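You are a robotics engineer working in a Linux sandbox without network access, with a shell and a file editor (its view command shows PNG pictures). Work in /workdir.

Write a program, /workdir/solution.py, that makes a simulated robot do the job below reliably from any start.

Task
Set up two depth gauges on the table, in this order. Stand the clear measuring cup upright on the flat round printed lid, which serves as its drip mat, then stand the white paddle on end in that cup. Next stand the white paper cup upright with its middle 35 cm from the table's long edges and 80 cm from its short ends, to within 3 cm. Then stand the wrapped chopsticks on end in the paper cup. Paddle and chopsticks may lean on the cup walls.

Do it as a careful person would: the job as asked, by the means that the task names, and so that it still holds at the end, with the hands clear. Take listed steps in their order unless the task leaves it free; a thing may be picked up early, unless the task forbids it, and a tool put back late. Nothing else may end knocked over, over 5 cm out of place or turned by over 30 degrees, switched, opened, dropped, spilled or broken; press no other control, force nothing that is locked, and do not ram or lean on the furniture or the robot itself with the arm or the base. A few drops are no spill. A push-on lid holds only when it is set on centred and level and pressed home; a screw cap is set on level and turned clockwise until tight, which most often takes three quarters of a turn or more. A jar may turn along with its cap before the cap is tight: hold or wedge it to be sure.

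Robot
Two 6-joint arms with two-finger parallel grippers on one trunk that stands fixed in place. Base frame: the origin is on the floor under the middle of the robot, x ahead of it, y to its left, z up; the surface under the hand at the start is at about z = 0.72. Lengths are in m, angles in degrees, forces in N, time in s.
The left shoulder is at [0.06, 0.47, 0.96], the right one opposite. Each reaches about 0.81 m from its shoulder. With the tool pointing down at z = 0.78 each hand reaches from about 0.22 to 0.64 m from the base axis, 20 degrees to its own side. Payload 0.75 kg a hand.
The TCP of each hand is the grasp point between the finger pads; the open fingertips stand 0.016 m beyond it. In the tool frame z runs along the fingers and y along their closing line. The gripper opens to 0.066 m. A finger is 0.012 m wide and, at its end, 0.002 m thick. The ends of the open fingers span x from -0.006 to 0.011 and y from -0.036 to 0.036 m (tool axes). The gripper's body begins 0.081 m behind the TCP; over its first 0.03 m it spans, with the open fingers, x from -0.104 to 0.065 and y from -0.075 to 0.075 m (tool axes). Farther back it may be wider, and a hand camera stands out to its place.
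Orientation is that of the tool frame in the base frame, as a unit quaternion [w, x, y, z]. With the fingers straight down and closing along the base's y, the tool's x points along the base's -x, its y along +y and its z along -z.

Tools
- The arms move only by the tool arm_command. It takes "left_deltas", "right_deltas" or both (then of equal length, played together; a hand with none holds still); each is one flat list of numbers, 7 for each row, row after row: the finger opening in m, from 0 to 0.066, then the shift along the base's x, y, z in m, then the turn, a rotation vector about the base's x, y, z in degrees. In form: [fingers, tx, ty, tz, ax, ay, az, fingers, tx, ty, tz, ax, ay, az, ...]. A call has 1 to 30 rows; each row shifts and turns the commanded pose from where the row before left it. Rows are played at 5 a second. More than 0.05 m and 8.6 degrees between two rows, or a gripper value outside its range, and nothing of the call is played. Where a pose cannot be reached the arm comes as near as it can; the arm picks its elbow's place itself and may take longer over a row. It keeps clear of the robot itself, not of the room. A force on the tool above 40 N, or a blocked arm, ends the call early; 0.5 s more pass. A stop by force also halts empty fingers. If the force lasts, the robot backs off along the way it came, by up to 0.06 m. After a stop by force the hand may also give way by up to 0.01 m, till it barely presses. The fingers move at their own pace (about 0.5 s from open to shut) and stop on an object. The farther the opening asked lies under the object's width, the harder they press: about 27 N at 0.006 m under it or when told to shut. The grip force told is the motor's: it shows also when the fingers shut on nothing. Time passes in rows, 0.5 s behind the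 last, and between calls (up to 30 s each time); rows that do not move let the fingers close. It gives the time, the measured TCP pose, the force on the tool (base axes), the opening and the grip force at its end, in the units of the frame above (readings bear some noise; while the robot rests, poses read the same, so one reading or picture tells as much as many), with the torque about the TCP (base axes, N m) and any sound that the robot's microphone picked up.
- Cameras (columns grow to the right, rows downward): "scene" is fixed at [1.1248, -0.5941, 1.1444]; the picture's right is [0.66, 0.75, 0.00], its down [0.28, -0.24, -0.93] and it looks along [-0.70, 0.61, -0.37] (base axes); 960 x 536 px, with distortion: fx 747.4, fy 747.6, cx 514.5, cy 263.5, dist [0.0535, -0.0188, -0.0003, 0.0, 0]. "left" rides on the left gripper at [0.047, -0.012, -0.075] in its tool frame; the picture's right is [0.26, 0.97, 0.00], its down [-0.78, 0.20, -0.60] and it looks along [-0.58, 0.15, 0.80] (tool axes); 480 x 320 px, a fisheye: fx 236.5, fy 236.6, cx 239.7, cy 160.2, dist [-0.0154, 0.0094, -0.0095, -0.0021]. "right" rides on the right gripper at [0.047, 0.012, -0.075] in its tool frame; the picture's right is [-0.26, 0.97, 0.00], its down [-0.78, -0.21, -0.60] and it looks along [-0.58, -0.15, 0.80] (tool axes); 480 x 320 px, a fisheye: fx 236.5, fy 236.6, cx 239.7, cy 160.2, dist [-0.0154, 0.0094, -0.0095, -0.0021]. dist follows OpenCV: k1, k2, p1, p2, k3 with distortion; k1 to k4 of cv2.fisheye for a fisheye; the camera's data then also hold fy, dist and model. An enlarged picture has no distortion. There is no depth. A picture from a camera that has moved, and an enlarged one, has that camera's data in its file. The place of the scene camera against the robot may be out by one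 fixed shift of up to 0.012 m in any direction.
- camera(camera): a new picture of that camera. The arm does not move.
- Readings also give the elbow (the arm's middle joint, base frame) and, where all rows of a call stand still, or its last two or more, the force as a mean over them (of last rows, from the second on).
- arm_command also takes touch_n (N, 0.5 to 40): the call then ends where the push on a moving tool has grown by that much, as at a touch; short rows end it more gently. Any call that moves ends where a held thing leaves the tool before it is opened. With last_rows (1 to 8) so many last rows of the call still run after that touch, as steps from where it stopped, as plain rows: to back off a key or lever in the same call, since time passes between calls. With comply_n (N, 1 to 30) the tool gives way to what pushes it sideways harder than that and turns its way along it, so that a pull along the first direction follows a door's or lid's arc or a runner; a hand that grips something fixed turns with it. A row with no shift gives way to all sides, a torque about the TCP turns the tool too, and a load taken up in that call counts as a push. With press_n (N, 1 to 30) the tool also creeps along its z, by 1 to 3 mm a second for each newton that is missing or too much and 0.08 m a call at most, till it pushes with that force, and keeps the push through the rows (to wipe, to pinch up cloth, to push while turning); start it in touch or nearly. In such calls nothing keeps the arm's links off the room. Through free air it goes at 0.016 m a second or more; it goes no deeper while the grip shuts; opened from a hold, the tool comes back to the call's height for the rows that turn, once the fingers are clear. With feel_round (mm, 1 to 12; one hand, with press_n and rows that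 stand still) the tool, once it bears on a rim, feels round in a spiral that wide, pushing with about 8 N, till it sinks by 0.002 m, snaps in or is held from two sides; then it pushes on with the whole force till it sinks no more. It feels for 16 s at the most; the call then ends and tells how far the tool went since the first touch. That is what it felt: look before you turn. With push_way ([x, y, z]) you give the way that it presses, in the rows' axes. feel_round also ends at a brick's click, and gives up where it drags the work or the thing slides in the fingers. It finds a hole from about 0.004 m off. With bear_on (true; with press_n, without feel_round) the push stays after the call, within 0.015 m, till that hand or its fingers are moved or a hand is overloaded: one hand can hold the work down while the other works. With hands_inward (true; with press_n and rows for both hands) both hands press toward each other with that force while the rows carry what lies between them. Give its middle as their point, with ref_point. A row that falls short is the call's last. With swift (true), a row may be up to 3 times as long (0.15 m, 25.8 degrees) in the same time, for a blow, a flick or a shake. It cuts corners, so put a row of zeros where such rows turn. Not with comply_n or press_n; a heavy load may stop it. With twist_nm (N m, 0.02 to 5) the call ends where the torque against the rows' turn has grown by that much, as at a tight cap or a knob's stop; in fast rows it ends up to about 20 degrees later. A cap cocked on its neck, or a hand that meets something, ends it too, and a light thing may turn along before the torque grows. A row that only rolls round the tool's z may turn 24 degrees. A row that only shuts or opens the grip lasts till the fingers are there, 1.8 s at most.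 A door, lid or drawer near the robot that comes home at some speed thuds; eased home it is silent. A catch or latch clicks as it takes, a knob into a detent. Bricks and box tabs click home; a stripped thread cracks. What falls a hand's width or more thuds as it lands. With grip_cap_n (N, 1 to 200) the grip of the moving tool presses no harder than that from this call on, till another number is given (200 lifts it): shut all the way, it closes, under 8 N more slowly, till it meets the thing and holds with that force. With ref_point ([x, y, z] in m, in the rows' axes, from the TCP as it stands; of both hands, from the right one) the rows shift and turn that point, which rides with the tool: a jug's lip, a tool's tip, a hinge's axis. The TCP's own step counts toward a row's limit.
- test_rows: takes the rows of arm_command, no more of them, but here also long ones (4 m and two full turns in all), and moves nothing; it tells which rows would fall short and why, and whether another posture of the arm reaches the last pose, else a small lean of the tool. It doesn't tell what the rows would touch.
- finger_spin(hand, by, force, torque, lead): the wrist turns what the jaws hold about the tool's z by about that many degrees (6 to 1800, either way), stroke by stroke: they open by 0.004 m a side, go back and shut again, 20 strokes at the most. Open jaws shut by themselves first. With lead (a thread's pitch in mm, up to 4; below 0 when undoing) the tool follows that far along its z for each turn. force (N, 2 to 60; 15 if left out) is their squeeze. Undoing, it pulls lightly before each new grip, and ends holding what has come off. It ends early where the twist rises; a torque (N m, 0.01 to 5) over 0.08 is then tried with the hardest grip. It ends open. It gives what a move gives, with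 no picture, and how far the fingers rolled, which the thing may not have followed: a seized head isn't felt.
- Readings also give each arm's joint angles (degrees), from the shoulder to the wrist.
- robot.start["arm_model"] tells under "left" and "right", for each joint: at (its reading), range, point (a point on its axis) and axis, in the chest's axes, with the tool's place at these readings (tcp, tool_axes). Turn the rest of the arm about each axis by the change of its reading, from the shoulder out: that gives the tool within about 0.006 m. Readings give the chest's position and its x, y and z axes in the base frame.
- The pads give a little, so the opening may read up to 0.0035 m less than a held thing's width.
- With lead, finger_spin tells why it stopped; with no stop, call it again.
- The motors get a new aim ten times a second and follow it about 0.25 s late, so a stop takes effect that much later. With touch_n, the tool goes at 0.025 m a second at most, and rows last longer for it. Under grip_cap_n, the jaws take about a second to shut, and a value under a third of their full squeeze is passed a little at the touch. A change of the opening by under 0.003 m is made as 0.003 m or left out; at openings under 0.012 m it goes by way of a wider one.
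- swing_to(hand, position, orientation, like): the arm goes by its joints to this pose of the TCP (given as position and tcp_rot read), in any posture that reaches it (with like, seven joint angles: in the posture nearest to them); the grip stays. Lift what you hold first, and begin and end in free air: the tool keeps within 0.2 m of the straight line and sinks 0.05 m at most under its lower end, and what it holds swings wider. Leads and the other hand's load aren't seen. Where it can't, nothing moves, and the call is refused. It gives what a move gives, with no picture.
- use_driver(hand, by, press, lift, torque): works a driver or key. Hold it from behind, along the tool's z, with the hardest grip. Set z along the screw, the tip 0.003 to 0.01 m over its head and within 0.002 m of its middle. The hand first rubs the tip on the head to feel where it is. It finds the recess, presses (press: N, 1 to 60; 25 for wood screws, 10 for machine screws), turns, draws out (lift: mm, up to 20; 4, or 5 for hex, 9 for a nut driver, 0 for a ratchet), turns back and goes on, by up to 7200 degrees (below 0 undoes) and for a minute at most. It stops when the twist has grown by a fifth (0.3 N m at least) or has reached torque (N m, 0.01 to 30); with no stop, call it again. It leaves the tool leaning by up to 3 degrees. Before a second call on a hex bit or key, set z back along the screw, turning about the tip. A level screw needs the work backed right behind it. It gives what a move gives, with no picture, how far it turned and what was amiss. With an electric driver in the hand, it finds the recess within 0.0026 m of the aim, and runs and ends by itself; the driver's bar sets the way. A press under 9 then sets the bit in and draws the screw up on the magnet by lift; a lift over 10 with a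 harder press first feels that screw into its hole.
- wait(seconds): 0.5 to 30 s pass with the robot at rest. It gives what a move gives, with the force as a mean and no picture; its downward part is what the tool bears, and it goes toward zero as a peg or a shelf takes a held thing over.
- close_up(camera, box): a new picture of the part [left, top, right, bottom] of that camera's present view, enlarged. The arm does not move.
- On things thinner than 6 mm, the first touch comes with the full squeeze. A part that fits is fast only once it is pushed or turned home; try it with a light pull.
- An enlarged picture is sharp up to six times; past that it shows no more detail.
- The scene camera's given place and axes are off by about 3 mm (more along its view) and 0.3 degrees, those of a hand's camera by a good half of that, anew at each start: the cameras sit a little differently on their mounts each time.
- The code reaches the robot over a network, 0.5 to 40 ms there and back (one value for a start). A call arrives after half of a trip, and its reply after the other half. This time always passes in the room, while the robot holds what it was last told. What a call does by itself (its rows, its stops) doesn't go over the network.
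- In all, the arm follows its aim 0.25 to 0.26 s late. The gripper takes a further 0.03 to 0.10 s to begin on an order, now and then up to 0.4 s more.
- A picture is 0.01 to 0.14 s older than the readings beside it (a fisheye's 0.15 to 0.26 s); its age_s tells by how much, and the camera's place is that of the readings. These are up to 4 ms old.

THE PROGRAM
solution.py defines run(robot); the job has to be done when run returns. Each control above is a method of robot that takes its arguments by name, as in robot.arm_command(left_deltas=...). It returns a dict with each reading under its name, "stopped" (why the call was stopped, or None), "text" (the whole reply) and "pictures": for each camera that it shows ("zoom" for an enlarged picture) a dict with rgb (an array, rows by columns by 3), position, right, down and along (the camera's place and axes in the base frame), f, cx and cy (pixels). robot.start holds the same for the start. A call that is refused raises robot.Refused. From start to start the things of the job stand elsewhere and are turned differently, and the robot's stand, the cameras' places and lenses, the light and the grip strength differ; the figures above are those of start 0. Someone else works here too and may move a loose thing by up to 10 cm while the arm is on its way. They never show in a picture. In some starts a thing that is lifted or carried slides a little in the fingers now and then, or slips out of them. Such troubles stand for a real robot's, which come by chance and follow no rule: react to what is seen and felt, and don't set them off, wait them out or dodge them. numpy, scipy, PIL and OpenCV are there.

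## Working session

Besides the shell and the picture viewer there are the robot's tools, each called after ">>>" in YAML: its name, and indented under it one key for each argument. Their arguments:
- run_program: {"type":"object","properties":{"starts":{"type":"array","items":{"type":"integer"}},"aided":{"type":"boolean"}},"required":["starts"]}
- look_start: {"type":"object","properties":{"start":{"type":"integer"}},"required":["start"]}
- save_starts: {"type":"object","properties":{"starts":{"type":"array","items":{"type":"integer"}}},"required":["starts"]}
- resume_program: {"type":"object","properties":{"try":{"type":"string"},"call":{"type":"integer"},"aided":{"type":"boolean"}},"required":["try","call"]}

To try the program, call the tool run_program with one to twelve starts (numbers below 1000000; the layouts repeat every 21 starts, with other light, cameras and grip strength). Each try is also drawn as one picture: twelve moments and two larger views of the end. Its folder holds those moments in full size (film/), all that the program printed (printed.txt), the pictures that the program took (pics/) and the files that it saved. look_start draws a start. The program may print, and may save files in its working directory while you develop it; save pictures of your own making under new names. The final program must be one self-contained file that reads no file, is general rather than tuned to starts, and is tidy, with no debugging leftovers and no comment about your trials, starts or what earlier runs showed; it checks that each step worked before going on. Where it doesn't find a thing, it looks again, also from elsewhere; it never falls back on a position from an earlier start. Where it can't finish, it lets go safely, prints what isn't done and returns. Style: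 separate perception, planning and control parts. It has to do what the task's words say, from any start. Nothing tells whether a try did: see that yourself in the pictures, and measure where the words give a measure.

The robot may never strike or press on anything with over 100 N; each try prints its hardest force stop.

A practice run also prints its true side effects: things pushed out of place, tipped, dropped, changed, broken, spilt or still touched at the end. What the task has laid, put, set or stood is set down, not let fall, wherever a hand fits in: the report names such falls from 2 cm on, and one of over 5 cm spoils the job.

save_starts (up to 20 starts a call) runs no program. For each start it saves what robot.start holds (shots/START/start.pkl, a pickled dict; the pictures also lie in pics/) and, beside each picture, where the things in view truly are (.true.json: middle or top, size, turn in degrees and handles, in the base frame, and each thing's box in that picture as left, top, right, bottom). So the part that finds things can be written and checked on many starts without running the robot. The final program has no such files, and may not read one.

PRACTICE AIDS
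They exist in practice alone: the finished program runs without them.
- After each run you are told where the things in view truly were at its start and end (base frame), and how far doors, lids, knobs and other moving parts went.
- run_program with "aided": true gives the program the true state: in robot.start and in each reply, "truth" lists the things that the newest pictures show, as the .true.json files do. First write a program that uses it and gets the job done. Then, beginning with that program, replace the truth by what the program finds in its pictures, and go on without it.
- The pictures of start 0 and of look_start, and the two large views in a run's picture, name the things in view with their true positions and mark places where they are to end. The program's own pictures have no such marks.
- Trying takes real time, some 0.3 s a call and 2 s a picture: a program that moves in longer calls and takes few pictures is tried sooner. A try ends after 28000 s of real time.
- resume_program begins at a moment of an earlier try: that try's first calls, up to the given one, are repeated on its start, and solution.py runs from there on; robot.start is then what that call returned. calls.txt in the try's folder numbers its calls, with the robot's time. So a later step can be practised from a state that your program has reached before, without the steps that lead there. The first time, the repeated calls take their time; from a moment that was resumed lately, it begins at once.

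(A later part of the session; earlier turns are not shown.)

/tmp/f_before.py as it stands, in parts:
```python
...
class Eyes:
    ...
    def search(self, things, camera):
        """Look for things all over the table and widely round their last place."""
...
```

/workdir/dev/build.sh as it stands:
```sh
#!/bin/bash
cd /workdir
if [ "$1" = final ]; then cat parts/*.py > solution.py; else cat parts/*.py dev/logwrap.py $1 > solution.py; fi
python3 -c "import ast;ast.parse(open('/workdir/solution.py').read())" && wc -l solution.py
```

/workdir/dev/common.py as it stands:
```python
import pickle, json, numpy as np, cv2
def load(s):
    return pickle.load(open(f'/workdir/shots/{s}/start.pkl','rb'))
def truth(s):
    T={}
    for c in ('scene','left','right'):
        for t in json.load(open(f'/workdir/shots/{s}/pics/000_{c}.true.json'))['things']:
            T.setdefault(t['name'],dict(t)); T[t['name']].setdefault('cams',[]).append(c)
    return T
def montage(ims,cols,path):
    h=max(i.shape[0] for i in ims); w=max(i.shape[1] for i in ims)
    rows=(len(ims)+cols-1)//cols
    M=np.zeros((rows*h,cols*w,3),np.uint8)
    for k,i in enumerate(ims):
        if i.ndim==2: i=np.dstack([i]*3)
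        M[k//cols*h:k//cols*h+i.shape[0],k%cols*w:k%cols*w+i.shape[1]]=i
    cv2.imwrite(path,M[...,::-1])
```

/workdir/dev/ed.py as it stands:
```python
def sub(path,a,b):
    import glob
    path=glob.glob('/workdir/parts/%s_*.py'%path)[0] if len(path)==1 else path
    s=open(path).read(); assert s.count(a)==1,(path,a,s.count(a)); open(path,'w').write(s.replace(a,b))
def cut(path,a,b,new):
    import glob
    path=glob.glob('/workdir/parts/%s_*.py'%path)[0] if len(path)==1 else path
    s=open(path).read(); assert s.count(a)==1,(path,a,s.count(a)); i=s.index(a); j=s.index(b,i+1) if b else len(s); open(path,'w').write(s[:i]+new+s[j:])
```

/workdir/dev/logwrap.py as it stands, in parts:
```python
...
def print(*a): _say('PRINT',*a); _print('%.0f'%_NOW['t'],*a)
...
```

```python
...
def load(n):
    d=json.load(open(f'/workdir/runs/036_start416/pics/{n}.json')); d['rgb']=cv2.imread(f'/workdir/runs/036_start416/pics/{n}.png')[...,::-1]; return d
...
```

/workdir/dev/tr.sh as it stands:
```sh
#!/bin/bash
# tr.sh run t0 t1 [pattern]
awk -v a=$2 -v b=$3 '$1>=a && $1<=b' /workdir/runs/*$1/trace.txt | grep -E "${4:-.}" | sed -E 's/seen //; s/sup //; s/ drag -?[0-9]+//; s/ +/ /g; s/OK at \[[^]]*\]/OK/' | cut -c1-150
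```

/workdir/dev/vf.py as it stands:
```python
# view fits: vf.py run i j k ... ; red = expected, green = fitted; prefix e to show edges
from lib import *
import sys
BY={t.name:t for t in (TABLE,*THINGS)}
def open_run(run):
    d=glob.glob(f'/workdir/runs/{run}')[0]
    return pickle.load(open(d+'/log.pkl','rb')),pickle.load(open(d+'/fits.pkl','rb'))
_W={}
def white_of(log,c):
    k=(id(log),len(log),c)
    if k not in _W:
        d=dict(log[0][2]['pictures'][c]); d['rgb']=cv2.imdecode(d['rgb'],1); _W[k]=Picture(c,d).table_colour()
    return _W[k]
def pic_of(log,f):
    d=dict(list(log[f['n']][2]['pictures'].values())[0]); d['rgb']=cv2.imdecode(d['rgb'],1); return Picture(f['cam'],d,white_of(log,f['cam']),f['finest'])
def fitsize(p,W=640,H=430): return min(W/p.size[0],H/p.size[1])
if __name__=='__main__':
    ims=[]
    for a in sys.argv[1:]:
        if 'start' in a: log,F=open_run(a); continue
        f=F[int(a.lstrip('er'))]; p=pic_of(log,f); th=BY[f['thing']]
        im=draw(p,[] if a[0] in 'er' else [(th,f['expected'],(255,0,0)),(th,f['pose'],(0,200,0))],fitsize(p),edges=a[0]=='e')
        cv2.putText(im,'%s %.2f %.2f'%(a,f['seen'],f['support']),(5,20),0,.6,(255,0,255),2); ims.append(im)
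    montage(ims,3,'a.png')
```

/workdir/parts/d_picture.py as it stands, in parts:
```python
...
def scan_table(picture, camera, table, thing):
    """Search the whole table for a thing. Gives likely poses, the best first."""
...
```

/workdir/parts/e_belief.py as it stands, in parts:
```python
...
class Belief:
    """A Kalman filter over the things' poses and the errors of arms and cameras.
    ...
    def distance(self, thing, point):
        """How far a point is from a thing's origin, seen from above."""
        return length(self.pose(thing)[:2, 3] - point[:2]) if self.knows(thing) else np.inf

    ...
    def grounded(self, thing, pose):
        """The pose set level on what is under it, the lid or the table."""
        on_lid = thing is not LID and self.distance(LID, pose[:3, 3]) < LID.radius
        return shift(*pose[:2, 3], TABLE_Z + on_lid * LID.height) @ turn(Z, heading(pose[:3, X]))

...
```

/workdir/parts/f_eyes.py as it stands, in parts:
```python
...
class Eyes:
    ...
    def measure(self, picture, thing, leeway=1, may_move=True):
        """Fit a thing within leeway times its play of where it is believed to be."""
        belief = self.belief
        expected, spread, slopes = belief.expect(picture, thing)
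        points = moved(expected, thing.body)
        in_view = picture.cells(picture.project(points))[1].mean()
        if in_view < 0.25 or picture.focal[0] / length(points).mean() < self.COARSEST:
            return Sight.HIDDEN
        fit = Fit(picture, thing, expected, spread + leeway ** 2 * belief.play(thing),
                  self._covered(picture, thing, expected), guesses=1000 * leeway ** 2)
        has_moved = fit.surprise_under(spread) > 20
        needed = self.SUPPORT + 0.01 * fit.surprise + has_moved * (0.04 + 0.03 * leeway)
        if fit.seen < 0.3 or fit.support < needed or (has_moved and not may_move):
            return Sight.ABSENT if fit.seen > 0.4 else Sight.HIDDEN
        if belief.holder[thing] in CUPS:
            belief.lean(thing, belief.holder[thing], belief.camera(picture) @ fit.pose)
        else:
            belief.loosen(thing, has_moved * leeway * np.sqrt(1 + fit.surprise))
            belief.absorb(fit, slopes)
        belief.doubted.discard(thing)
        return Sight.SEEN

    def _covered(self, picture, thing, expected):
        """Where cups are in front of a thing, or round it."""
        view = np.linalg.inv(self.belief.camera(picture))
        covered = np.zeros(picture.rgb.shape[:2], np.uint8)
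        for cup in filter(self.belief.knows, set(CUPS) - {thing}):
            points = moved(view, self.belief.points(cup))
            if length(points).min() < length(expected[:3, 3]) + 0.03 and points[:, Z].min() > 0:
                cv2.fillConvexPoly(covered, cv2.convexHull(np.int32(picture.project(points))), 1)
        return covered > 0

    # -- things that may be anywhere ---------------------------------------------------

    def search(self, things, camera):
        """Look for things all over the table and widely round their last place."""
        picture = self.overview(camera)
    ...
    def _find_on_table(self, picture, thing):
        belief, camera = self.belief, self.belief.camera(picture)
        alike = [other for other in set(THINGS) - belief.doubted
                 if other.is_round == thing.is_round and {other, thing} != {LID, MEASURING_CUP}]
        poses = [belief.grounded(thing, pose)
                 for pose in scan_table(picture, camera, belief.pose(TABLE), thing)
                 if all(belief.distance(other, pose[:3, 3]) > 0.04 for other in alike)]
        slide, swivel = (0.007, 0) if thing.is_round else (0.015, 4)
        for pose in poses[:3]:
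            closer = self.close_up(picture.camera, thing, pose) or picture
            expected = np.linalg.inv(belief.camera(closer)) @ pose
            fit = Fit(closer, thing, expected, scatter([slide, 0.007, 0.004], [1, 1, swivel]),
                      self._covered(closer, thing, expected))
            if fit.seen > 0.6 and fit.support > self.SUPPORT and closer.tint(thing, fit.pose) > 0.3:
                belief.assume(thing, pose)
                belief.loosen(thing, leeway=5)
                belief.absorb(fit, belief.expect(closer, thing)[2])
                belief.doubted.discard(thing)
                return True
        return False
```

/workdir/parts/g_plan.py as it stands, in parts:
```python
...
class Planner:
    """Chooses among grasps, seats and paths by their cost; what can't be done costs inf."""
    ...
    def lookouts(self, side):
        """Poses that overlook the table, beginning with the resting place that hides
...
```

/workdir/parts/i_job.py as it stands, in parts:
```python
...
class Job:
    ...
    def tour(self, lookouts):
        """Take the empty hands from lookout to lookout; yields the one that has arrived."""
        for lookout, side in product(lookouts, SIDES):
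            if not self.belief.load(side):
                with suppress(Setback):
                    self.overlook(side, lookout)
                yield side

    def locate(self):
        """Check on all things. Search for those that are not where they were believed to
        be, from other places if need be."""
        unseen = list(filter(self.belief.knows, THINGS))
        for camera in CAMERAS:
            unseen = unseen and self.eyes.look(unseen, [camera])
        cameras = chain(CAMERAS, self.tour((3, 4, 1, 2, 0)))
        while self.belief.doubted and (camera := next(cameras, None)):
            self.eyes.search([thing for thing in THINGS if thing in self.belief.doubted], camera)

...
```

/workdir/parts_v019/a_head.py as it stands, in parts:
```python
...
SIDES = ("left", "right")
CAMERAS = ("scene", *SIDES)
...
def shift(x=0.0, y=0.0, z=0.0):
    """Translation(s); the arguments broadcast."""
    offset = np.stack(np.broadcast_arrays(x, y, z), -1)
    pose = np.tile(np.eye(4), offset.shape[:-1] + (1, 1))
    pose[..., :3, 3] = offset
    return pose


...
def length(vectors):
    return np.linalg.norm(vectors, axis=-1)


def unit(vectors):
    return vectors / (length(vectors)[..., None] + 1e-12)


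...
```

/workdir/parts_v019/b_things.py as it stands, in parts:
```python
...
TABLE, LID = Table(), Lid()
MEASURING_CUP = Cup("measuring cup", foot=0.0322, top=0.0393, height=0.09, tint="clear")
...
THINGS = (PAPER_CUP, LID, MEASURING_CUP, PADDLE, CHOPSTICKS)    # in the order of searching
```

View /workdir/dev/a.png

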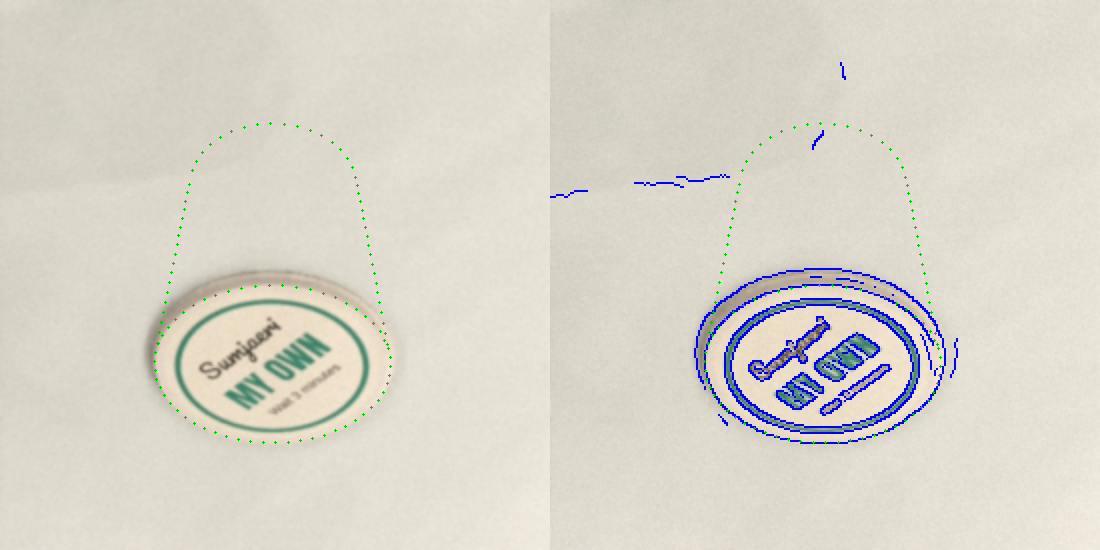

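```bash
cd /workdir/dev; python3 - <<'E'
from ed import *
cut('f','''        alike = [other for other in set(THINGS) - belief.doubted''','''        slide, swivel =''','''        poses = [belief.grounded(thing, pose)
                 for pose in scan_table(picture, camera, belief.pose(TABLE), thing)
                 if not self._is_another(camera, thing, pose)]
''')
sub('f','''                belief.doubted.discard(thing)
                return True
        return False
''','''                belief.doubted.discard(thing)
                return True
        return False

    def _is_another(self, camera, thing, pose):
        """Whether what looks like a thing at a pose is a like one that is already known:
        it is in the same place, or its top is on the same line of sight."""
        belief, view = self.belief, np.linalg.inv(camera)
        ray = unit((view @ pose @ shift(z=thing.height))[:3, 3])
        for other in set(THINGS) - belief.doubted:
            top = (view @ belief.pose(other) @ shift(z=other.height))[:3, 3]
            stacks = {other, thing} == {LID, MEASURING_CUP}
            clashes = not stacks and belief.distance(other, pose[:3, 3]) < 0.04
            if other.is_round == thing.is_round and (clashes or length(np.cross(ray, top)) < 0.015):
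                return True
        return False
''')
sub('i','''        be, from other places if need be."""''','''        be, from other places if need be, in a changing order so that no mistake repeats."""''')
sub('i','''        cameras = chain(CAMERAS, self.tour((3, 4, 1, 2, 0)))
''','''        tour = self.tour([*self.planner.random.permutation([1, 2, 3, 4]), 0])
        cameras = chain(CAMERAS, (camera for side in tour for camera in (side, "scene")))
''')
E
cat > t_rest2.py <<'E'
from lib import *
import json,re,time
st=pickle.load(open('/workdir/shots/0/start.pkl','rb')); B=Belief(st); P=Planner(B); seen={}
for f in glob.glob('/workdir/runs/*/pics/000_scene.json')+glob.glob('/workdir/shots/*/pics/000_scene.json'):
    s=int(re.search(r'(?:start|shots/)(\d+)/',f).group(1)); seen[s]=np.array(json.load(open(f))['position'])
t=time.time()
for s,c in sorted(seen.items()):
    B.scene.pose[:3,3]=c
    r=[P.lookouts(side)[0][:3,3] for side in SIDES]
    if any(abs(x[0]-.32)>.01 for x in r): print(s,c*100,r[0]*100,r[1]*100)
print(len(seen),(time.time()-t)/len(seen))
E
python3 t_rest2.py; cd ..; dev/build.sh
```

```text
22 [  42.2  108.0  145.9] [ 26.0  62.0  98.0] [ 32.0 -55.0 110.0]
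416 [  30.3   70.7  121.5] [  47.0   55.0  110.0] [ 32.0 -55.0 110.0]
149 0.013352586118966942
1811 solution.py
```

>>> save_starts:
  starts: [500,501,502,503,504,505,506,507,508,509,510,511,512,513,514,515,516,517,518,519]

```text
shots/500: start.pkl, pics/000_scene.true.json, pics/000_right.true.json, pics/000_left.true.json
shots/501: start.pkl, pics/000_scene.true.json, pics/000_right.true.json, pics/000_left.true.json
shots/502: start.pkl, pics/000_scene.true.json, pics/000_right.true.json, pics/000_left.true.json
shots/503: start.pkl, pics/000_scene.true.json, pics/000_right.true.json, pics/000_left.true.json
shots/504: start.pkl, pics/000_scene.true.json, pics/000_right.true.json, pics/000_left.true.json
shots/505: start.pkl, pics/000_scene.true.json, pics/000_right.true.json, pics/000_left.true.json
shots/506: start.pkl, pics/000_scene.true.json, pics/000_right.true.json, pics/000_left.true.json
shots/507: start.pkl, pics/000_scene.true.json, pics/000_right.true.json, pics/000_left.true.json
shots/508: start.pkl, pics/000_scene.true.json, pics/000_right.true.json, pics/000_left.true.json
shots/509: start.pkl, pics/000_scene.true.json, pics/000_right.true.json, pics/000_left.true.json
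shots/510: start.pkl, pics/000_scene.true.json, pics/000_right.true.json, pics/000_left.true.json
shots/511: start.pkl, pics/000_scene.true.json, pics/000_right.true.json, pics/000_left.true.json
shots/512: start.pkl, pics/000_scene.true.json, pics/000_right.true.json, pics/000_left.true.json
shots/513: start.pkl, pics/000_scene.true.json, pics/000_right.true.json, pics/000_left.true.json
shots/514: start.pkl, pics/000_scene.true.json, pics/000_right.true.json, pics/000_left.true.json
shots/515: start.pkl, pics/000_scene.true.json, pics/000_right.true.json, pics/000_left.true.json
shots/516: start.pkl, pics/000_scene.true.json, pics/000_right.true.json, pics/000_left.true.json
shots/517: start.pkl, pics/000_scene.true.json, pics/000_right.true.json, pics/000_left.true.json
shots/518: start.pkl, pics/000_scene.true.json, pics/000_right.true.json, pics/000_left.true.json
shots/519: start.pkl, pics/000_scene.true.json, pics/000_right.true.json, pics/000_left.true.json
```

>>> save_starts:
  starts: [520,521,522,523,524,525,526,527,528,529,530,531,532,533,534,535,536,537,538,539]

```text
shots/520: start.pkl, pics/000_scene.true.json, pics/000_right.true.json, pics/000_left.true.json
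shots/521: start.pkl, pics/000_scene.true.json, pics/000_right.true.json, pics/000_left.true.json
shots/522: start.pkl, pics/000_scene.true.json, pics/000_right.true.json, pics/000_left.true.json
shots/523: start.pkl, pics/000_scene.true.json, pics/000_right.true.json, pics/000_left.true.json
shots/524: start.pkl, pics/000_scene.true.json, pics/000_right.true.json, pics/000_left.true.json
shots/525: start.pkl, pics/000_scene.true.json, pics/000_right.true.json, pics/000_left.true.json
shots/526: start.pkl, pics/000_scene.true.json, pics/000_right.true.json, pics/000_left.true.json
shots/527: start.pkl, pics/000_scene.true.json, pics/000_right.true.json, pics/000_left.true.json
shots/528: start.pkl, pics/000_scene.true.json, pics/000_right.true.json, pics/000_left.true.json
shots/529: start.pkl, pics/000_scene.true.json, pics/000_right.true.json, pics/000_left.true.json
shots/530: start.pkl, pics/000_scene.true.json, pics/000_right.true.json, pics/000_left.true.json
shots/531: start.pkl, pics/000_scene.true.json, pics/000_right.true.json, pics/000_left.true.json
shots/532: start.pkl, pics/000_scene.true.json, pics/000_right.true.json, pics/000_left.true.json
shots/533: start.pkl, pics/000_scene.true.json, pics/000_right.true.json, pics/000_left.true.json
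shots/534: start.pkl, pics/000_scene.true.json, pics/000_right.true.json, pics/000_left.true.json
shots/535: start.pkl, pics/000_scene.true.json, pics/000_right.true.json, pics/000_left.true.json
shots/536: start.pkl, pics/000_scene.true.json, pics/000_right.true.json, pics/000_left.true.json
shots/537: start.pkl, pics/000_scene.true.json, pics/000_right.true.json, pics/000_left.true.json
shots/538: start.pkl, pics/000_scene.true.json, pics/000_right.true.json, pics/000_left.true.json
shots/539: start.pkl, pics/000_scene.true.json, pics/000_right.true.json, pics/000_left.true.json
```

```bash
cd /workdir/dev; cat >> t_rest2.py <<'E'
print([(s,tuple(np.round(c,2).tolist())) for s,c in sorted(seen.items(),key=lambda i:length(np.abs(i[1])-[.2,.55,1.25])) if s<40 or 500<=s<540][:16])
E
python3 t_rest2.py
```

```text
22 [  42.2  108.0  145.9] [ 26.0  62.0  98.0] [ 32.0 -55.0 110.0]
416 [  30.3   70.7  121.5] [  47.0   55.0  110.0] [ 32.0 -55.0 110.0]
516 [  27.4 -116.3  138.4] [  32.0   55.0  110.0] [ 47.0 -55.0 110.0]
189 0.016932748612903413
[(20, (0.07, -0.79, 1.15)), (519, (0.23, -0.87, 1.08)), (11, (0.24, 0.9, 1.1)), (531, (0.25, -0.94, 1.14)), (38, (0.41, -0.84, 1.04)), (17, (0.47, -0.82, 1.1)), (510, (0.07, -0.92, 1.11)), (504, (0.24, -0.96, 1.14)), (27, (0.24, -0.96, 1.14)), (26, (0.5, -0.95, 1.15)), (29, (-0.05, -1.04, 1.34)), (513, (0.34, -1.01, 1.06)), (39, (0.69, 0.73, 1.31)), (521, (0.61, -0.82, 1.02)), (34, (0.62, -0.92, 1.23)), (517, (0.57, -0.97, 1.08))]
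```

>>> run_program:
  starts: [416,22,516,11,29,20,519,38,39,510]
  aided: true

```text
start 416: the program ran to its end; ended at 336 s after 226 calls; force stops 0; side effects: none; picture: runs/041_start416/film.png
truly, at the start (base frame, m): measuring cup middle [0.521, -0.313, 0.765], turned 84.0 degrees; moulded cup lid middle [0.671, -0.176, 0.722], turned 143.0 degrees; mixing paddle middle [0.55, 0.126, 0.724], turned -103.0 degrees; beaker top [0.521, -0.313, 0.724], turned 84.0 degrees; paper cup middle [0.382, -0.306, 0.773], turned -161.0 degrees; first drawing table top [0.5, -0.05, 0.72], turned 180.0 degrees; wrapped chopsticks middle [0.377, 0.225, 0.722], turned 45.0 degrees; line cup top [0.382, -0.306, 0.724], turned -161.0 degrees; soup spoon middle [0.605, -0.585, 0.726], turned 180.0 degrees
truly, at the end (base frame, m): measuring cup middle [0.672, -0.168, 0.77], turned -15.0 degrees; moulded cup lid middle [0.671, -0.176, 0.722], turned 143.0 degrees; mixing paddle middle [0.662, -0.204, 0.824], turned 75.0 degrees; beaker top [0.672, -0.168, 0.729], turned -15.0 degrees; paper cup middle [0.502, -0.05, 0.773], turned -95.0 degrees; first drawing table top [0.5, -0.05, 0.72], turned 180.0 degrees; wrapped chopsticks middle [0.5, -0.019, 0.813], turned 95.0 degrees; line cup top [0.502, -0.05, 0.724], turned -95.0 degrees

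start 22: the program ran to its end; ended at 323 s after 227 calls; force stops 0; side effects: none; picture: runs/041_start22/film.png
truly, at the start (base frame, m): measuring cup middle [0.761, -0.482, 0.765], turned 34.0 degrees; moulded cup lid middle [0.624, -0.145, 0.722], turned -155.0 degrees; mixing paddle middle [0.602, 0.266, 0.724], turned 34.0 degrees; beaker top [0.761, -0.482, 0.724], turned 34.0 degrees; paper cup middle [0.514, -0.272, 0.773], turned -1.0 degrees; first drawing table top [0.5, -0.1, 0.72], turned -180.0 degrees; wrapped chopsticks middle [0.338, 0.261, 0.722], turned -136.0 degrees; line cup top [0.514, -0.272, 0.724], turned -1.0 degrees
truly, at the end (base frame, m): measuring cup middle [0.624, -0.145, 0.77], turned 54.0 degrees; moulded cup lid middle [0.623, -0.145, 0.722], turned -155.0 degrees; mixing paddle middle [0.661, -0.143, 0.824], turned -177.0 degrees; beaker top [0.624, -0.145, 0.729], turned 54.0 degrees; paper cup middle [0.502, -0.101, 0.773], turned 35.0 degrees; first drawing table top [0.5, -0.1, 0.72], turned -180.0 degrees; wrapped chopsticks middle [0.498, -0.07, 0.813], turned -85.0 degrees; line cup top [0.502, -0.101, 0.724], turned 35.0 degrees

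start 516: the program ran to its end; ended at 239 s after 153 calls; force stops 0; side effects: none; picture: runs/041_start516/film.png
truly, at the start (base frame, m): measuring cup middle [0.571, -0.293, 0.765], turned 125.0 degrees; moulded cup lid middle [0.377, -0.128, 0.722], turned 27.0 degrees; mixing paddle middle [0.551, 0.195, 0.724], turned -97.0 degrees; beaker top [0.571, -0.293, 0.724], turned 125.0 degrees; paper cup middle [0.244, -0.273, 0.773], turned 77.0 degrees; first drawing table top [0.55, 0.0, 0.72], turned 180.0 degrees; wrapped chopsticks middle [0.379, 0.168, 0.722], turned 74.0 degrees; line cup top [0.244, -0.273, 0.724], turned 77.0 degrees; soup spoon middle [0.489, -0.5, 0.726], turned 180.0 degrees
truly, at the end (base frame, m): measuring cup middle [0.376, -0.122, 0.77], turned 172.0 degrees; moulded cup lid middle [0.377, -0.128, 0.722], turned 27.0 degrees; mixing paddle middle [0.381, -0.086, 0.824], turned -98.0 degrees; beaker top [0.376, -0.122, 0.729], turned 172.0 degrees; paper cup middle [0.55, 0.0, 0.773], turned -15.0 degrees; first drawing table top [0.55, 0.0, 0.72], turned 180.0 degrees; wrapped chopsticks middle [0.545, 0.031, 0.813], turned 100.0 degrees; line cup top [0.55, 0.0, 0.724], turned -15.0 degrees; soup spoon middle [0.489, -0.5, 0.726], turned 180.0 degrees

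start 11: the program ran to its end; ended at 303 s after 187 calls; force stops 0; side effects: none; picture: runs/041_start11/film.png
truly, at the start (base frame, m): measuring cup middle [0.636, -0.433, 0.765], turned -135.0 degrees; moulded cup lid middle [0.631, -0.193, 0.722], turned -135.0 degrees; mixing paddle middle [0.697, 0.262, 0.724], turned -66.0 degrees; beaker top [0.636, -0.433, 0.724], turned -135.0 degrees; paper cup middle [0.283, -0.26, 0.773], turned 96.0 degrees; first drawing table top [0.5, -0.05, 0.72], turned 180.0 degrees; wrapped chopsticks middle [0.314, 0.215, 0.722], turned -153.0 degrees; line cup top [0.283, -0.26, 0.724], turned 96.0 degrees; soup spoon middle [0.527, -0.55, 0.726], turned 180.0 degrees
truly, at the end (base frame, m): measuring cup middle [0.632, -0.19, 0.77], turned -101.0 degrees; moulded cup lid middle [0.628, -0.195, 0.722], turned -135.0 degrees; mixing paddle middle [0.652, -0.16, 0.824], turned -123.0 degrees; beaker top [0.632, -0.19, 0.729], turned -101.0 degrees; paper cup middle [0.498, -0.048, 0.773], turned 3.0 degrees; first drawing table top [0.5, -0.05, 0.72], turned 180.0 degrees; wrapped chopsticks middle [0.499, -0.017, 0.813], turned -90.0 degrees; line cup top [0.498, -0.048, 0.724], turned 3.0 degrees; soup spoon middle [0.527, -0.55, 0.726], turned 180.0 degrees

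start 29: the program ran to its end; ended at 299 s after 190 calls; force stops 1, the hardest at 40 N; side effects: none; picture: runs/041_start29/film.png
truly, at the start (base frame, m): measuring cup middle [0.641, -0.374, 0.765], turned -171.0 degrees; moulded cup lid middle [0.692, -0.175, 0.722], turned 143.0 degrees; mixing paddle middle [0.616, 0.09, 0.724], turned -99.0 degrees; beaker top [0.641, -0.374, 0.724], turned -171.0 degrees; paper cup middle [0.412, -0.284, 0.773], turned -14.0 degrees; first drawing table top [0.55, 0.0, 0.72], turned 180.0 degrees; wrapped chopsticks middle [0.385, 0.263, 0.722], turned -46.0 degrees; line cup top [0.412, -0.284, 0.724], turned -14.0 degrees; soup spoon middle [0.655, -0.589, 0.726], turned 180.0 degrees
truly, at the end (base frame, m): measuring cup middle [0.693, -0.176, 0.77], turned 179.0 degrees; moulded cup lid middle [0.693, -0.178, 0.722], turned 143.0 degrees; mixing paddle middle [0.677, -0.209, 0.825], turned 64.0 degrees; beaker top [0.693, -0.176, 0.729], turned 179.0 degrees; paper cup middle [0.545, 0.005, 0.773], turned 86.0 degrees; first drawing table top [0.55, 0.0, 0.72], turned 180.0 degrees; wrapped chopsticks middle [0.573, -0.008, 0.813], turned 157.0 degrees; line cup top [0.545, 0.005, 0.724], turned 86.0 degrees

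start 20: the program ran to its end; ended at 321 s after 202 calls; force stops 0; side effects: none; picture: runs/041_start20/film.png
truly, at the start (base frame, m): measuring cup middle [0.747, -0.36, 0.765], turned 179.0 degrees; moulded cup lid middle [0.669, -0.242, 0.722], turned -174.0 degrees; mixing paddle middle [0.622, 0.313, 0.724], turned 17.0 degrees; beaker top [0.747, -0.36, 0.724], turned 179.0 degrees; paper cup middle [0.403, -0.297, 0.773], turned 59.0 degrees; first drawing table top [0.45, 0.0, 0.72], turned 180.0 degrees; wrapped chopsticks middle [0.399, 0.347, 0.722], turned -75.0 degrees; line cup top [0.403, -0.297, 0.724], turned 59.0 degrees; soup spoon middle [0.555, -0.572, 0.726], turned 180.0 degrees
truly, at the end (base frame, m): measuring cup middle [0.667, -0.242, 0.77], turned -164.0 degrees; moulded cup lid middle [0.669, -0.243, 0.722], turned -174.0 degrees; mixing paddle middle [0.656, -0.278, 0.824], turned 72.0 degrees; beaker top [0.667, -0.242, 0.729], turned -164.0 degrees; paper cup middle [0.442, 0.0, 0.773], turned 23.0 degrees; first drawing table top [0.45, 0.0, 0.72], turned 180.0 degrees; wrapped chopsticks middle [0.472, -0.006, 0.813], turned 172.0 degrees; line cup top [0.442, 0.0, 0.724], turned 23.0 degrees; soup spoon middle [0.555, -0.572, 0.726], turned 180.0 degrees
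99 Setback: the paddle slipped out of the fingers.

start 519: the program ran to its end; ended at 253 s after 164 calls; force stops 0; side effects: none; picture: runs/041_start519/film.png
truly, at the start (base frame, m): measuring cup middle [0.637, -0.32, 0.765], turned 60.0 degrees; moulded cup lid middle [0.532, -0.158, 0.722], turned -63.0 degrees; mixing paddle middle [0.504, 0.353, 0.724], turned 88.0 degrees; beaker top [0.637, -0.32, 0.724], turned 60.0 degrees; paper cup middle [0.254, -0.106, 0.773], turned -50.0 degrees; first drawing table top [0.55, 0.0, 0.72], turned 180.0 degrees; wrapped chopsticks middle [0.256, 0.329, 0.722], turned 86.0 degrees; line cup top [0.254, -0.106, 0.724], turned -50.0 degrees; soup spoon middle [0.502, -0.5, 0.726], turned 180.0 degrees
truly, at the end (base frame, m): measuring cup middle [0.531, -0.153, 0.77], turned 86.0 degrees; moulded cup lid middle [0.531, -0.159, 0.722], turned -63.0 degrees; mixing paddle middle [0.503, -0.129, 0.824], turned -40.0 degrees; beaker top [0.531, -0.153, 0.729], turned 86.0 degrees; paper cup middle [0.551, 0.001, 0.773], turned 40.0 degrees; first drawing table top [0.55, 0.0, 0.72], turned 180.0 degrees; wrapped chopsticks middle [0.521, 0.007, 0.813], turned 171.0 degrees; line cup top [0.551, 0.001, 0.724], turned 40.0 degrees; soup spoon middle [0.502, -0.5, 0.726], turned 180.0 degrees

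start 38: the program ran to its end; ended at 294 s after 187 calls; force stops 0; side effects: none; picture: runs/041_start38/film.png
truly, at the start (base frame, m): measuring cup middle [0.521, -0.313, 0.765], turned 84.0 degrees; moulded cup lid middle [0.671, -0.176, 0.722], turned 144.0 degrees; mixing paddle middle [0.55, 0.126, 0.724], turned -103.0 degrees; beaker top [0.521, -0.313, 0.724], turned 84.0 degrees; paper cup middle [0.382, -0.306, 0.773], turned -161.0 degrees; first drawing table top [0.5, -0.05, 0.72], turned -180.0 degrees; wrapped chopsticks middle [0.377, 0.225, 0.722], turned 45.0 degrees; line cup top [0.382, -0.306, 0.724], turned -161.0 degrees; soup spoon middle [0.605, -0.585, 0.726], turned 180.0 degrees
truly, at the end (base frame, m): measuring cup middle [0.672, -0.181, 0.77], turned 18.0 degrees; moulded cup lid middle [0.671, -0.176, 0.722], turned 144.0 degrees; mixing paddle middle [0.663, -0.217, 0.824], turned 76.0 degrees; beaker top [0.672, -0.181, 0.729], turned 18.0 degrees; paper cup middle [0.497, -0.055, 0.773], turned -89.0 degrees; first drawing table top [0.5, -0.05, 0.72], turned -180.0 degrees; wrapped chopsticks middle [0.496, -0.024, 0.813], turned 93.0 degrees; line cup top [0.497, -0.055, 0.724], turned -89.0 degrees

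start 39: the program ran to its end; ended at 329 s after 210 calls; force stops 0; side effects: none; picture: runs/041_start39/film.png
truly, at the start (base frame, m): measuring cup middle [0.683, -0.497, 0.765], turned -125.0 degrees; moulded cup lid middle [0.683, -0.296, 0.722], turned 36.0 degrees; mixing paddle middle [0.677, 0.211, 0.724], turned 93.0 degrees; beaker top [0.683, -0.497, 0.724], turned -125.0 degrees; paper cup middle [0.333, -0.372, 0.773], turned -117.0 degrees; first drawing table top [0.5, 0.0, 0.72], turned -180.0 degrees; wrapped chopsticks middle [0.425, 0.118, 0.722], turned 164.0 degrees; line cup top [0.333, -0.372, 0.724], turned -117.0 degrees
truly, at the end (base frame, m): measuring cup middle [0.683, -0.304, 0.77], turned -100.0 degrees; moulded cup lid middle [0.683, -0.297, 0.722], turned 36.0 degrees; mixing paddle middle [0.72, -0.31, 0.824], turned 171.0 degrees; beaker top [0.683, -0.304, 0.729], turned -100.0 degrees; paper cup middle [0.498, 0.011, 0.773], turned -177.0 degrees; first drawing table top [0.5, 0.0, 0.72], turned -180.0 degrees; wrapped chopsticks middle [0.51, -0.018, 0.813], turned -70.0 degrees; line cup top [0.498, 0.011, 0.724], turned -177.0 degrees

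start 510: the program ran to its end; ended at 274 s after 172 calls; force stops 0; side effects: none; picture: runs/041_start510/film.png
truly, at the start (base frame, m): measuring cup middle [0.442, -0.348, 0.765], turned -21.0 degrees; moulded cup lid middle [0.536, -0.175, 0.722], turned -115.0 degrees; mixing paddle middle [0.577, 0.274, 0.724], turned -132.0 degrees; beaker top [0.442, -0.348, 0.724], turned -21.0 degrees; paper cup middle [0.259, -0.239, 0.773], turned 89.0 degrees; first drawing table top [0.5, -0.05, 0.72], turned -180.0 degrees; wrapped chopsticks middle [0.319, 0.211, 0.722], turned -61.0 degrees; line cup top [0.259, -0.239, 0.724], turned 89.0 degrees; soup spoon middle [0.464, -0.55, 0.726], turned 180.0 degrees
truly, at the end (base frame, m): measuring cup middle [0.533, -0.172, 0.77], turned -44.0 degrees; moulded cup lid middle [0.536, -0.172, 0.722], turned -116.0 degrees; mixing paddle middle [0.501, -0.155, 0.824], turned -29.0 degrees; beaker top [0.533, -0.172, 0.729], turned -44.0 degrees; paper cup middle [0.503, -0.047, 0.773], turned -74.0 degrees; first drawing table top [0.5, -0.05, 0.72], turned -180.0 degrees; wrapped chopsticks middle [0.504, -0.017, 0.813], turned 89.0 degrees; line cup top [0.503, -0.047, 0.724], turned -74.0 degrees; soup spoon middle [0.464, -0.55, 0.726], turned 180.0 degrees
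88 Setback: the paddle moved.
```

```bash
cd /workdir/dev; python3 health.py 041 | cut -c1-300; for r in 416 22; do grep -E 'SEARCH' ../runs/041_start$r/trace.txt | cut -c1-160; done; grep -E 'fit.*chopst' ../runs/041_start416/trace.txt | head -4 | cut -c1-160
```

```text
041_start11 53.2 fit25 rw chopst err[7.1 -11.2 0.3]; 101.5 fit55 sw paddle err[-0.0 -12.2 10.7]
041_start20 106.8 fit55 sw paddle err[6.7 -13.1 0.1]; 113.9 fit61 lw paddle err[5.9 -11.9 0.1]; 113.9 fit62 sw paddle err[6.1 -11.6 0.1]
041_start22 262.2 fit179 sw chopst err[-3.3 -16.0 21.2]; 309.1 fit279 sw chopst err[25.6 -12.6 0.1]
041_start29 
041_start38 
041_start39 141.1 fit68 sw paddle err[0.3 -13.9 -5.9]; 300.6 fit180 lw chopst err[2.1 -14.0 -4.1]; 307 MOVE paper cup [-1  5  0] tilt 0
041_start416 36.2 fit15 sw measur err[-1.6 16.7 3.0]; 39.8 fit20 sw measur err[-1.2 18.1 2.9]; 48.1 fit25 sw measur err[-0.4 13.1 0.9]
041_start510 81.7 fit47 lw paddle err[50.0 14.7 -0.6]; 239.0 fit142 lw chopst err[-2.8 0.2 -14.2]; 82 MOVE ng paddle [-52 -13   0] tilt 0; 146 MOVE uring cup [-4  3  0] tilt 0
041_start516 
041_start519 
  22.2 #18 SEARCH scene ['paper cup', 'lid', 'measuring cup', 'paddle', 'chopsticks'] missing [] 9.0s
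 288.1 #200 SEARCH scene ['chopsticks'] missing ['chopsticks'] 3.9s
 288.1 #205 SEARCH left ['chopsticks'] missing ['chopsticks'] 3.8s
 288.1 #209 SEARCH right ['chopsticks'] missing ['chopsticks'] 1.6s
 311.6 #213 SEARCH left ['chopsticks'] missing ['chopsticks'] 2.7s
 311.6 #217 SEARCH scene ['chopsticks'] missing ['chopsticks'] 4.3s
 323.4 #219 SEARCH right ['chopsticks'] missing [] 0.6s
  22.8 #18 SEARCH scene ['paper cup', 'lid', 'measuring cup', 'paddle', 'chopsticks'] missing [] 6.5s
 287.4 #199 SEARCH scene ['chopsticks'] missing ['chopsticks'] 4.3s
 287.4 #204 SEARCH left ['chopsticks'] missing ['chopsticks'] 3.3s
 287.4 #209 SEARCH right ['chopsticks'] missing ['chopsticks'] 2.1s
 309.1 #216 SEARCH left ['chopsticks'] missing ['chopsticks'] 4.2s
 309.1 #221 SEARCH scene ['chopsticks'] missing [] 3.1s
  22.2 #18    fit10 sz chopst seen 1.00 sup 0.90 sur 1 tint 1.00 [0 0 -1 -1 -1 1] OK at [0.375 0.226 0.721] yaw 45 elev 0.0 err [-2.2 1.2 -0.6] tilt 0.0/0
  75.7 #50    fit45 sw chopst seen 1.00 sup 0.93 sur 0 tint 1.00 [0 1 -0 -0 0 -0] OK at [0.376 0.226 0.721] yaw 45 elev 0.0 err [-1.4 1.3 -1.0] tilt 0.0/0
  88.2 #53    fit50 lw chopst seen 0.32 sup 0.93 sur 4 tint 1.00 [-7 -4 -6 -1 0 -1] OK at [0.378 0.225 0.720] yaw 45 elev 0.0 err [0.5 0.4 -1.9] tilt 0.0/0
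 127.0 #83    fit87 sw chopst seen 1.00 sup 0.95 sur 0 tint 1.00 [0 1 -0 0 0 0] OK at [0.376 0.225 0.720] yaw 45 elev 0.0 err [-1.3 -0.1 -1.7] tilt 0.0/0
```

View /workdir/runs/041_start416/film.png

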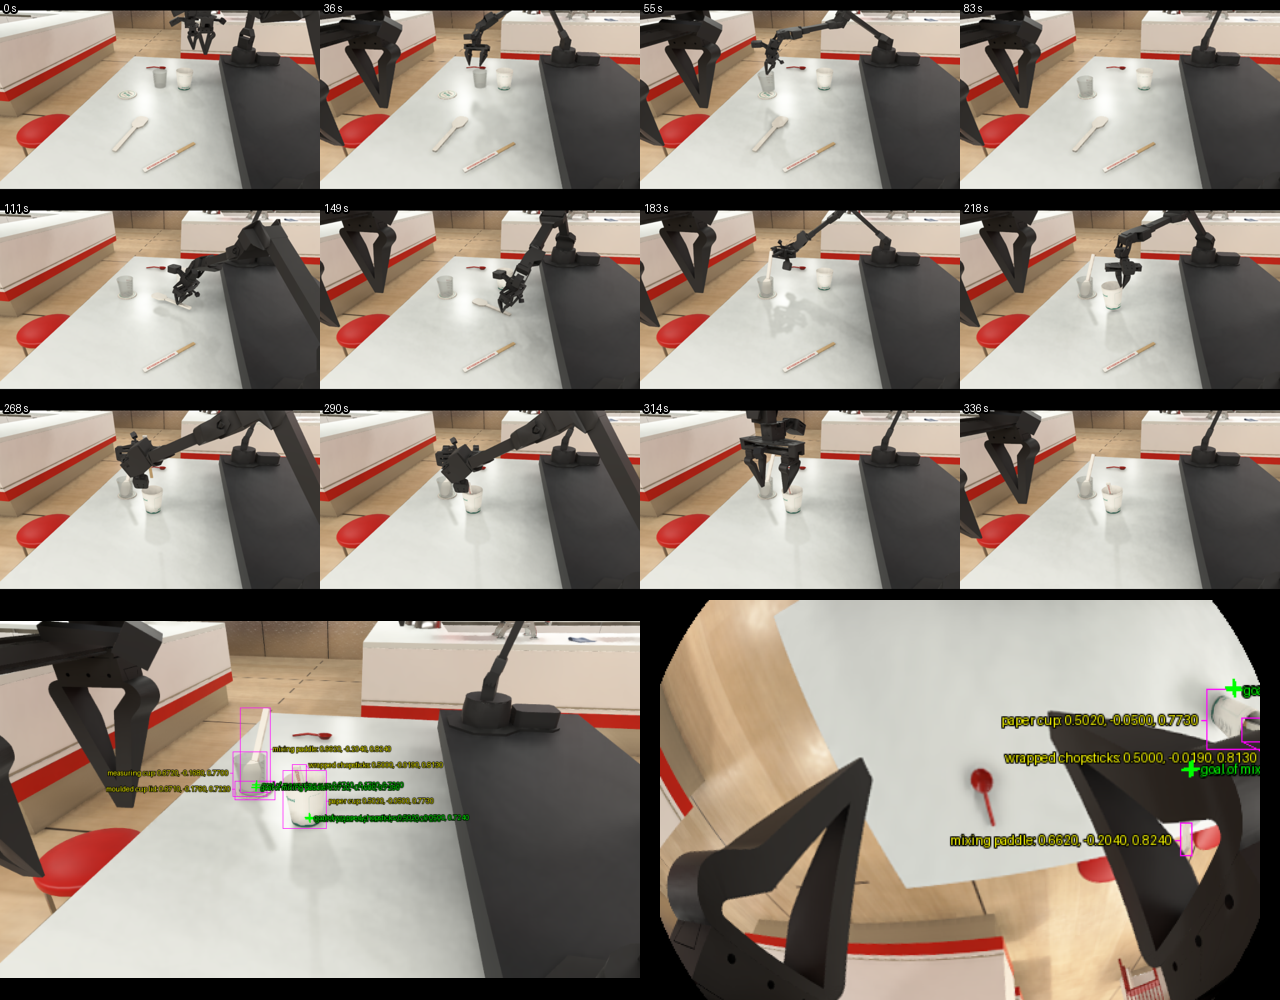

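```bash
cd /workdir; dev/tr.sh 041_start22 248 288 | grep -E 'chopst|move|fingers' | cut -c1-170 | head -26; echo; dev/tr.sh 041_start416 22 50 | grep -E 'measur|move|fingers| table' | cut -c1-170 | head -24
```

```text
 249.7 #162 fingers l 0 -> 0.0109 25.8
 251.6 #163 move l to [0.394 0.319 0.772] q [-14 31 108 -23 55 135] off [0.9 0.7 -0.4] 0.4deg F [11 -3 -10] w 0.0109
 251.6 #164 fit172 lw chopst 0.58 0.92 sur 0 tint 1.00 [-1 -0 1 0 1 0] OK yaw -136 elev -0.3 err [-1.0 2.0 -0.1] tilt 0.5/0
 251.6 #165 fit173 sw chopst 0.87 0.76 sur 0 tint 0.33 [1 -0 -0 0 -1 -0] OK yaw -136 elev 0.0 err [-1.6 1.6 -0.1] tilt 0.2/0
 262.2 #167 move l to [0.492 -0.025 1.049] q [-34 43 70 -114 57 -61] off [6.4 -3.2 -9.4] 1.4deg F [3 -1 6] w 0.0109
 262.2 #168 fit177 lw chopst 0.58 0.87 sur 1 tint 1.00 [-0 -2 -0 0 0 -1] OK yaw -85 elev -65.0 err [-3.0 0.7 4.6] tilt 115.0/113
 262.2 #169 fit179 sw chopst 0.44 0.74 sur 6 tint 1.00 [-11 2 -25 0 17 2] LOOSE OK yaw -89 elev -48.6 err [-3.3 -16.0 21.2] tilt 131.4/113
 266.5 #170 move l to [0.492 -0.024 1.006] q [-35 39 73 -95 48 -72] off [-0.2 0.2 -5.0] 0.8deg F [19 -12 -5] w 0.0109
 267.8 #171 move l to [0.492 -0.024 1.006] q [-35 38 73 -95 47 -72] off [0.0 -0.0 0.3] 0.3deg F [17 -11 -5] w 0.0109
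 267.8 #172 fit184 lw chopst 0.57 0.87 sur 4 tint 1.00 [2 -2 27 1 -17 -1] LOOSE OK yaw -74 elev -81.9 err [-1.8 1.3 2.8] tilt 97.9/97
 267.8 #173 fit186 sw chopst 0.40 0.52 sur 1 tint 0.17 [-1 1 2 -0 -1 1]
 267.8 #174 fit187 sz chopst 0.27 0.65 sur 1 tint 0.00 [1 1 5 -0 -3 1]
 273.3 #175 move l to [0.492 -0.026 0.897] q [-35 55 77 -127 64 -40] off [-4.7 2.2 3.2] 0.4deg F [-14 10 8] w 0.0109
 274.7 #176 move l to [0.492 -0.026 0.896] q [-35 56 74 -126 63 -41] off [-1.0 -1.4 -1.9] 0.5deg F [-17 11 8] w 0.0109
 276.0 #177 move l to [0.492 -0.026 0.891] q [-35 57 74 -125 64 -41] off [-1.4 -0.5 1.0] 0.8deg F [-16 10 7] w 0.0109
 277.3 #178 move l to [0.492 -0.026 0.889] q [-35 57 74 -126 64 -40] off [1.4 0.7 1.2] 0.4deg F [5 -3 2] w 0.0109
 278.7 #179 move l to [0.492 -0.026 0.888] q [-35 57 74 -126 64 -40] off [0.3 -0.2 2.7] 0.3deg F [-13 8 9] w 0.0109
 282.3 #184 fingers l 0.044 -> 0.0439 0.0
 286.1 #185 move l to [0.492 -0.026 1.025] q [-35 42 74 -118 56 -56] off [3.8 -1.9 -4.6] 0.6deg F [-3 3 -8] w 0.0439
 287.4 #186 fingers l 0.066 -> 0.066 0.0
 287.4 #187 fit199 lw chopst 0.13 0.70 sur 0 tint 0.83 [-1 -1 1 2 3 1]
 287.4 #188 fit200 lz chopst 0.17 1.00 sur 7 tint 0.00 [1 5 -2 -50 -4 -6]
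 287.4 #189 fit205 sw chopst 0.09 0.06 sur 0 tint 0.00 [0 -4 0 5 1 4]
 287.4 #190 fit206 sz chopst 0.00 0.00 sur 0 tint 0.00 [0 0 0 -0 0 0]
 287.4 #191 fit211 lw chopst 0.19 1.00 sur 1 tint 0.00 [-1 -3 1 15 3 4]
 287.4 #192 fit212 lz chopst 0.18 0.96 sur 4 tint 0.00 [-1 -4 1 41 2 6]

 22.2 #11 move r to [0.320 -0.550 1.100] q [-18 -18 99 0 96 -14] off [0.6 1.9 8.0] 1.1deg F [10 -5 5] w 0.0661
 22.2 #12 fit5 rw table 0.51 0.95 sur 0 tint 0.00 [1 -1 -1 -0 -0 -0] OK err [1.6 2.7 0.0] tilt 0.0/None sd [7 5]
 22.2 #16 fit8 sz measur 1.00 0.88 sur 2 tint 1.00 [6 1 4 -0 -0 0] OK err [-4.5 15.3 1.6] tilt 0.0/0
 22.2 #18 SEARCH scene ['paper cup', 'lid', 'measuring cup', 'paddle', 'chopsticks'] missing [] 9.0s
 22.2 #18 TODO ['measuring cup', 'paddle', 'paper cup', 'chopsticks']
 22.2 #18 PLAN right measuring cup -> lid hold [-0.019 -0.033 0.082] z [0.09 0.50 -0.86] skew [-0 0 0] cost 1.1 0.1s
 36.2 #19 move r to [0.552 -0.311 0.865] q [7 32 88 35 53 -79] off [-3.7 -1.4 -10.7] 1.0deg F [-14 -2 3] w 0.0661
 36.2 #20 fit11 rw table 0.23 1.00 sur 1 tint 0.00 [-3 1 -2 0 0 0] OK err [-0.4 2.6 0.0] tilt 0.0/None sd [6 5]
 36.2 #20 fit14 rw measur 0.49 0.95 sur 5 tint 1.00 [-17 5 1 0 0 -0] LOOSE OK err [-3.1 0.0 2.9] tilt 0.0/0
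 36.2 #21 fit15 sw measur 1.00 0.91 sur 4 tint 1.00 [15 -5 -0 -0 -0 -0] LOOSE OK err [-1.6 16.7 3.0] tilt 0.0/0
 39.8 #22 move r to [0.555 -0.308 0.840] q [8 35 87 35 52 -80] off [-0.5 0.8 0.4] 0.4deg F [-15 -3 2] w 0.0661
 39.8 #23 fit16 rw table 0.22 0.99 sur 1 tint 0.00 [-0 -1 -0 -0 -0 0] OK err [3.4 2.2 0.0] tilt 0.0/None sd [5 5]
 39.8 #23 fit19 rw measur 0.45 0.87 sur 6 tint 1.00 [-18 6 -0 0 0 -0] LOOSE OK err [-3.1 -0.2 2.9] tilt 0.0/0
 39.8 #24 fit20 sw measur 1.00 0.88 sur 5 tint 1.00 [16 -6 -1 -0 -0 -0] LOOSE OK err [-1.2 18.1 2.9] tilt 0.0/0
 43.3 #25 move r to [0.556 -0.307 0.805] q [8 40 87 37 49 -82] off [-2.3 0.1 -1.2] 0.7deg F [-0 -1 4] w 0.0281
 44.6 #26 move r to [0.556 -0.307 0.805] q [8 40 87 37 48 -83] off [0.6 0.1 -0.6] 0.5deg F [-12 -3 4] w 0.0281
 46.0 #27 fingers r 0 -> 0.0046 20.8
 48.1 #28 move r to [0.558 -0.306 0.840] q [8 36 85 34 53 -78] off [-0.1 -0.8 -3.5] 0.8deg F [1 -0 -9] w 0.0046
 48.1 #29 fit21 rw table 0.10 0.64 sur 0 tint 0.00 [0 0 0 0 -0 -0]
 48.1 #29 fit24 rw measur 0.64 0.84 sur 1 tint 1.00 [3 1 0 -0 -3 3] OK err [-4.1 -0.3 1.8] tilt 2.2/4
 48.1 #30 fit25 sw measur 0.96 0.85 sur 3 tint 1.00 [12 -7 -1 -0 -2 -8] LOOSE OK err [-0.4 13.1 0.9] tilt 4.4/3
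```

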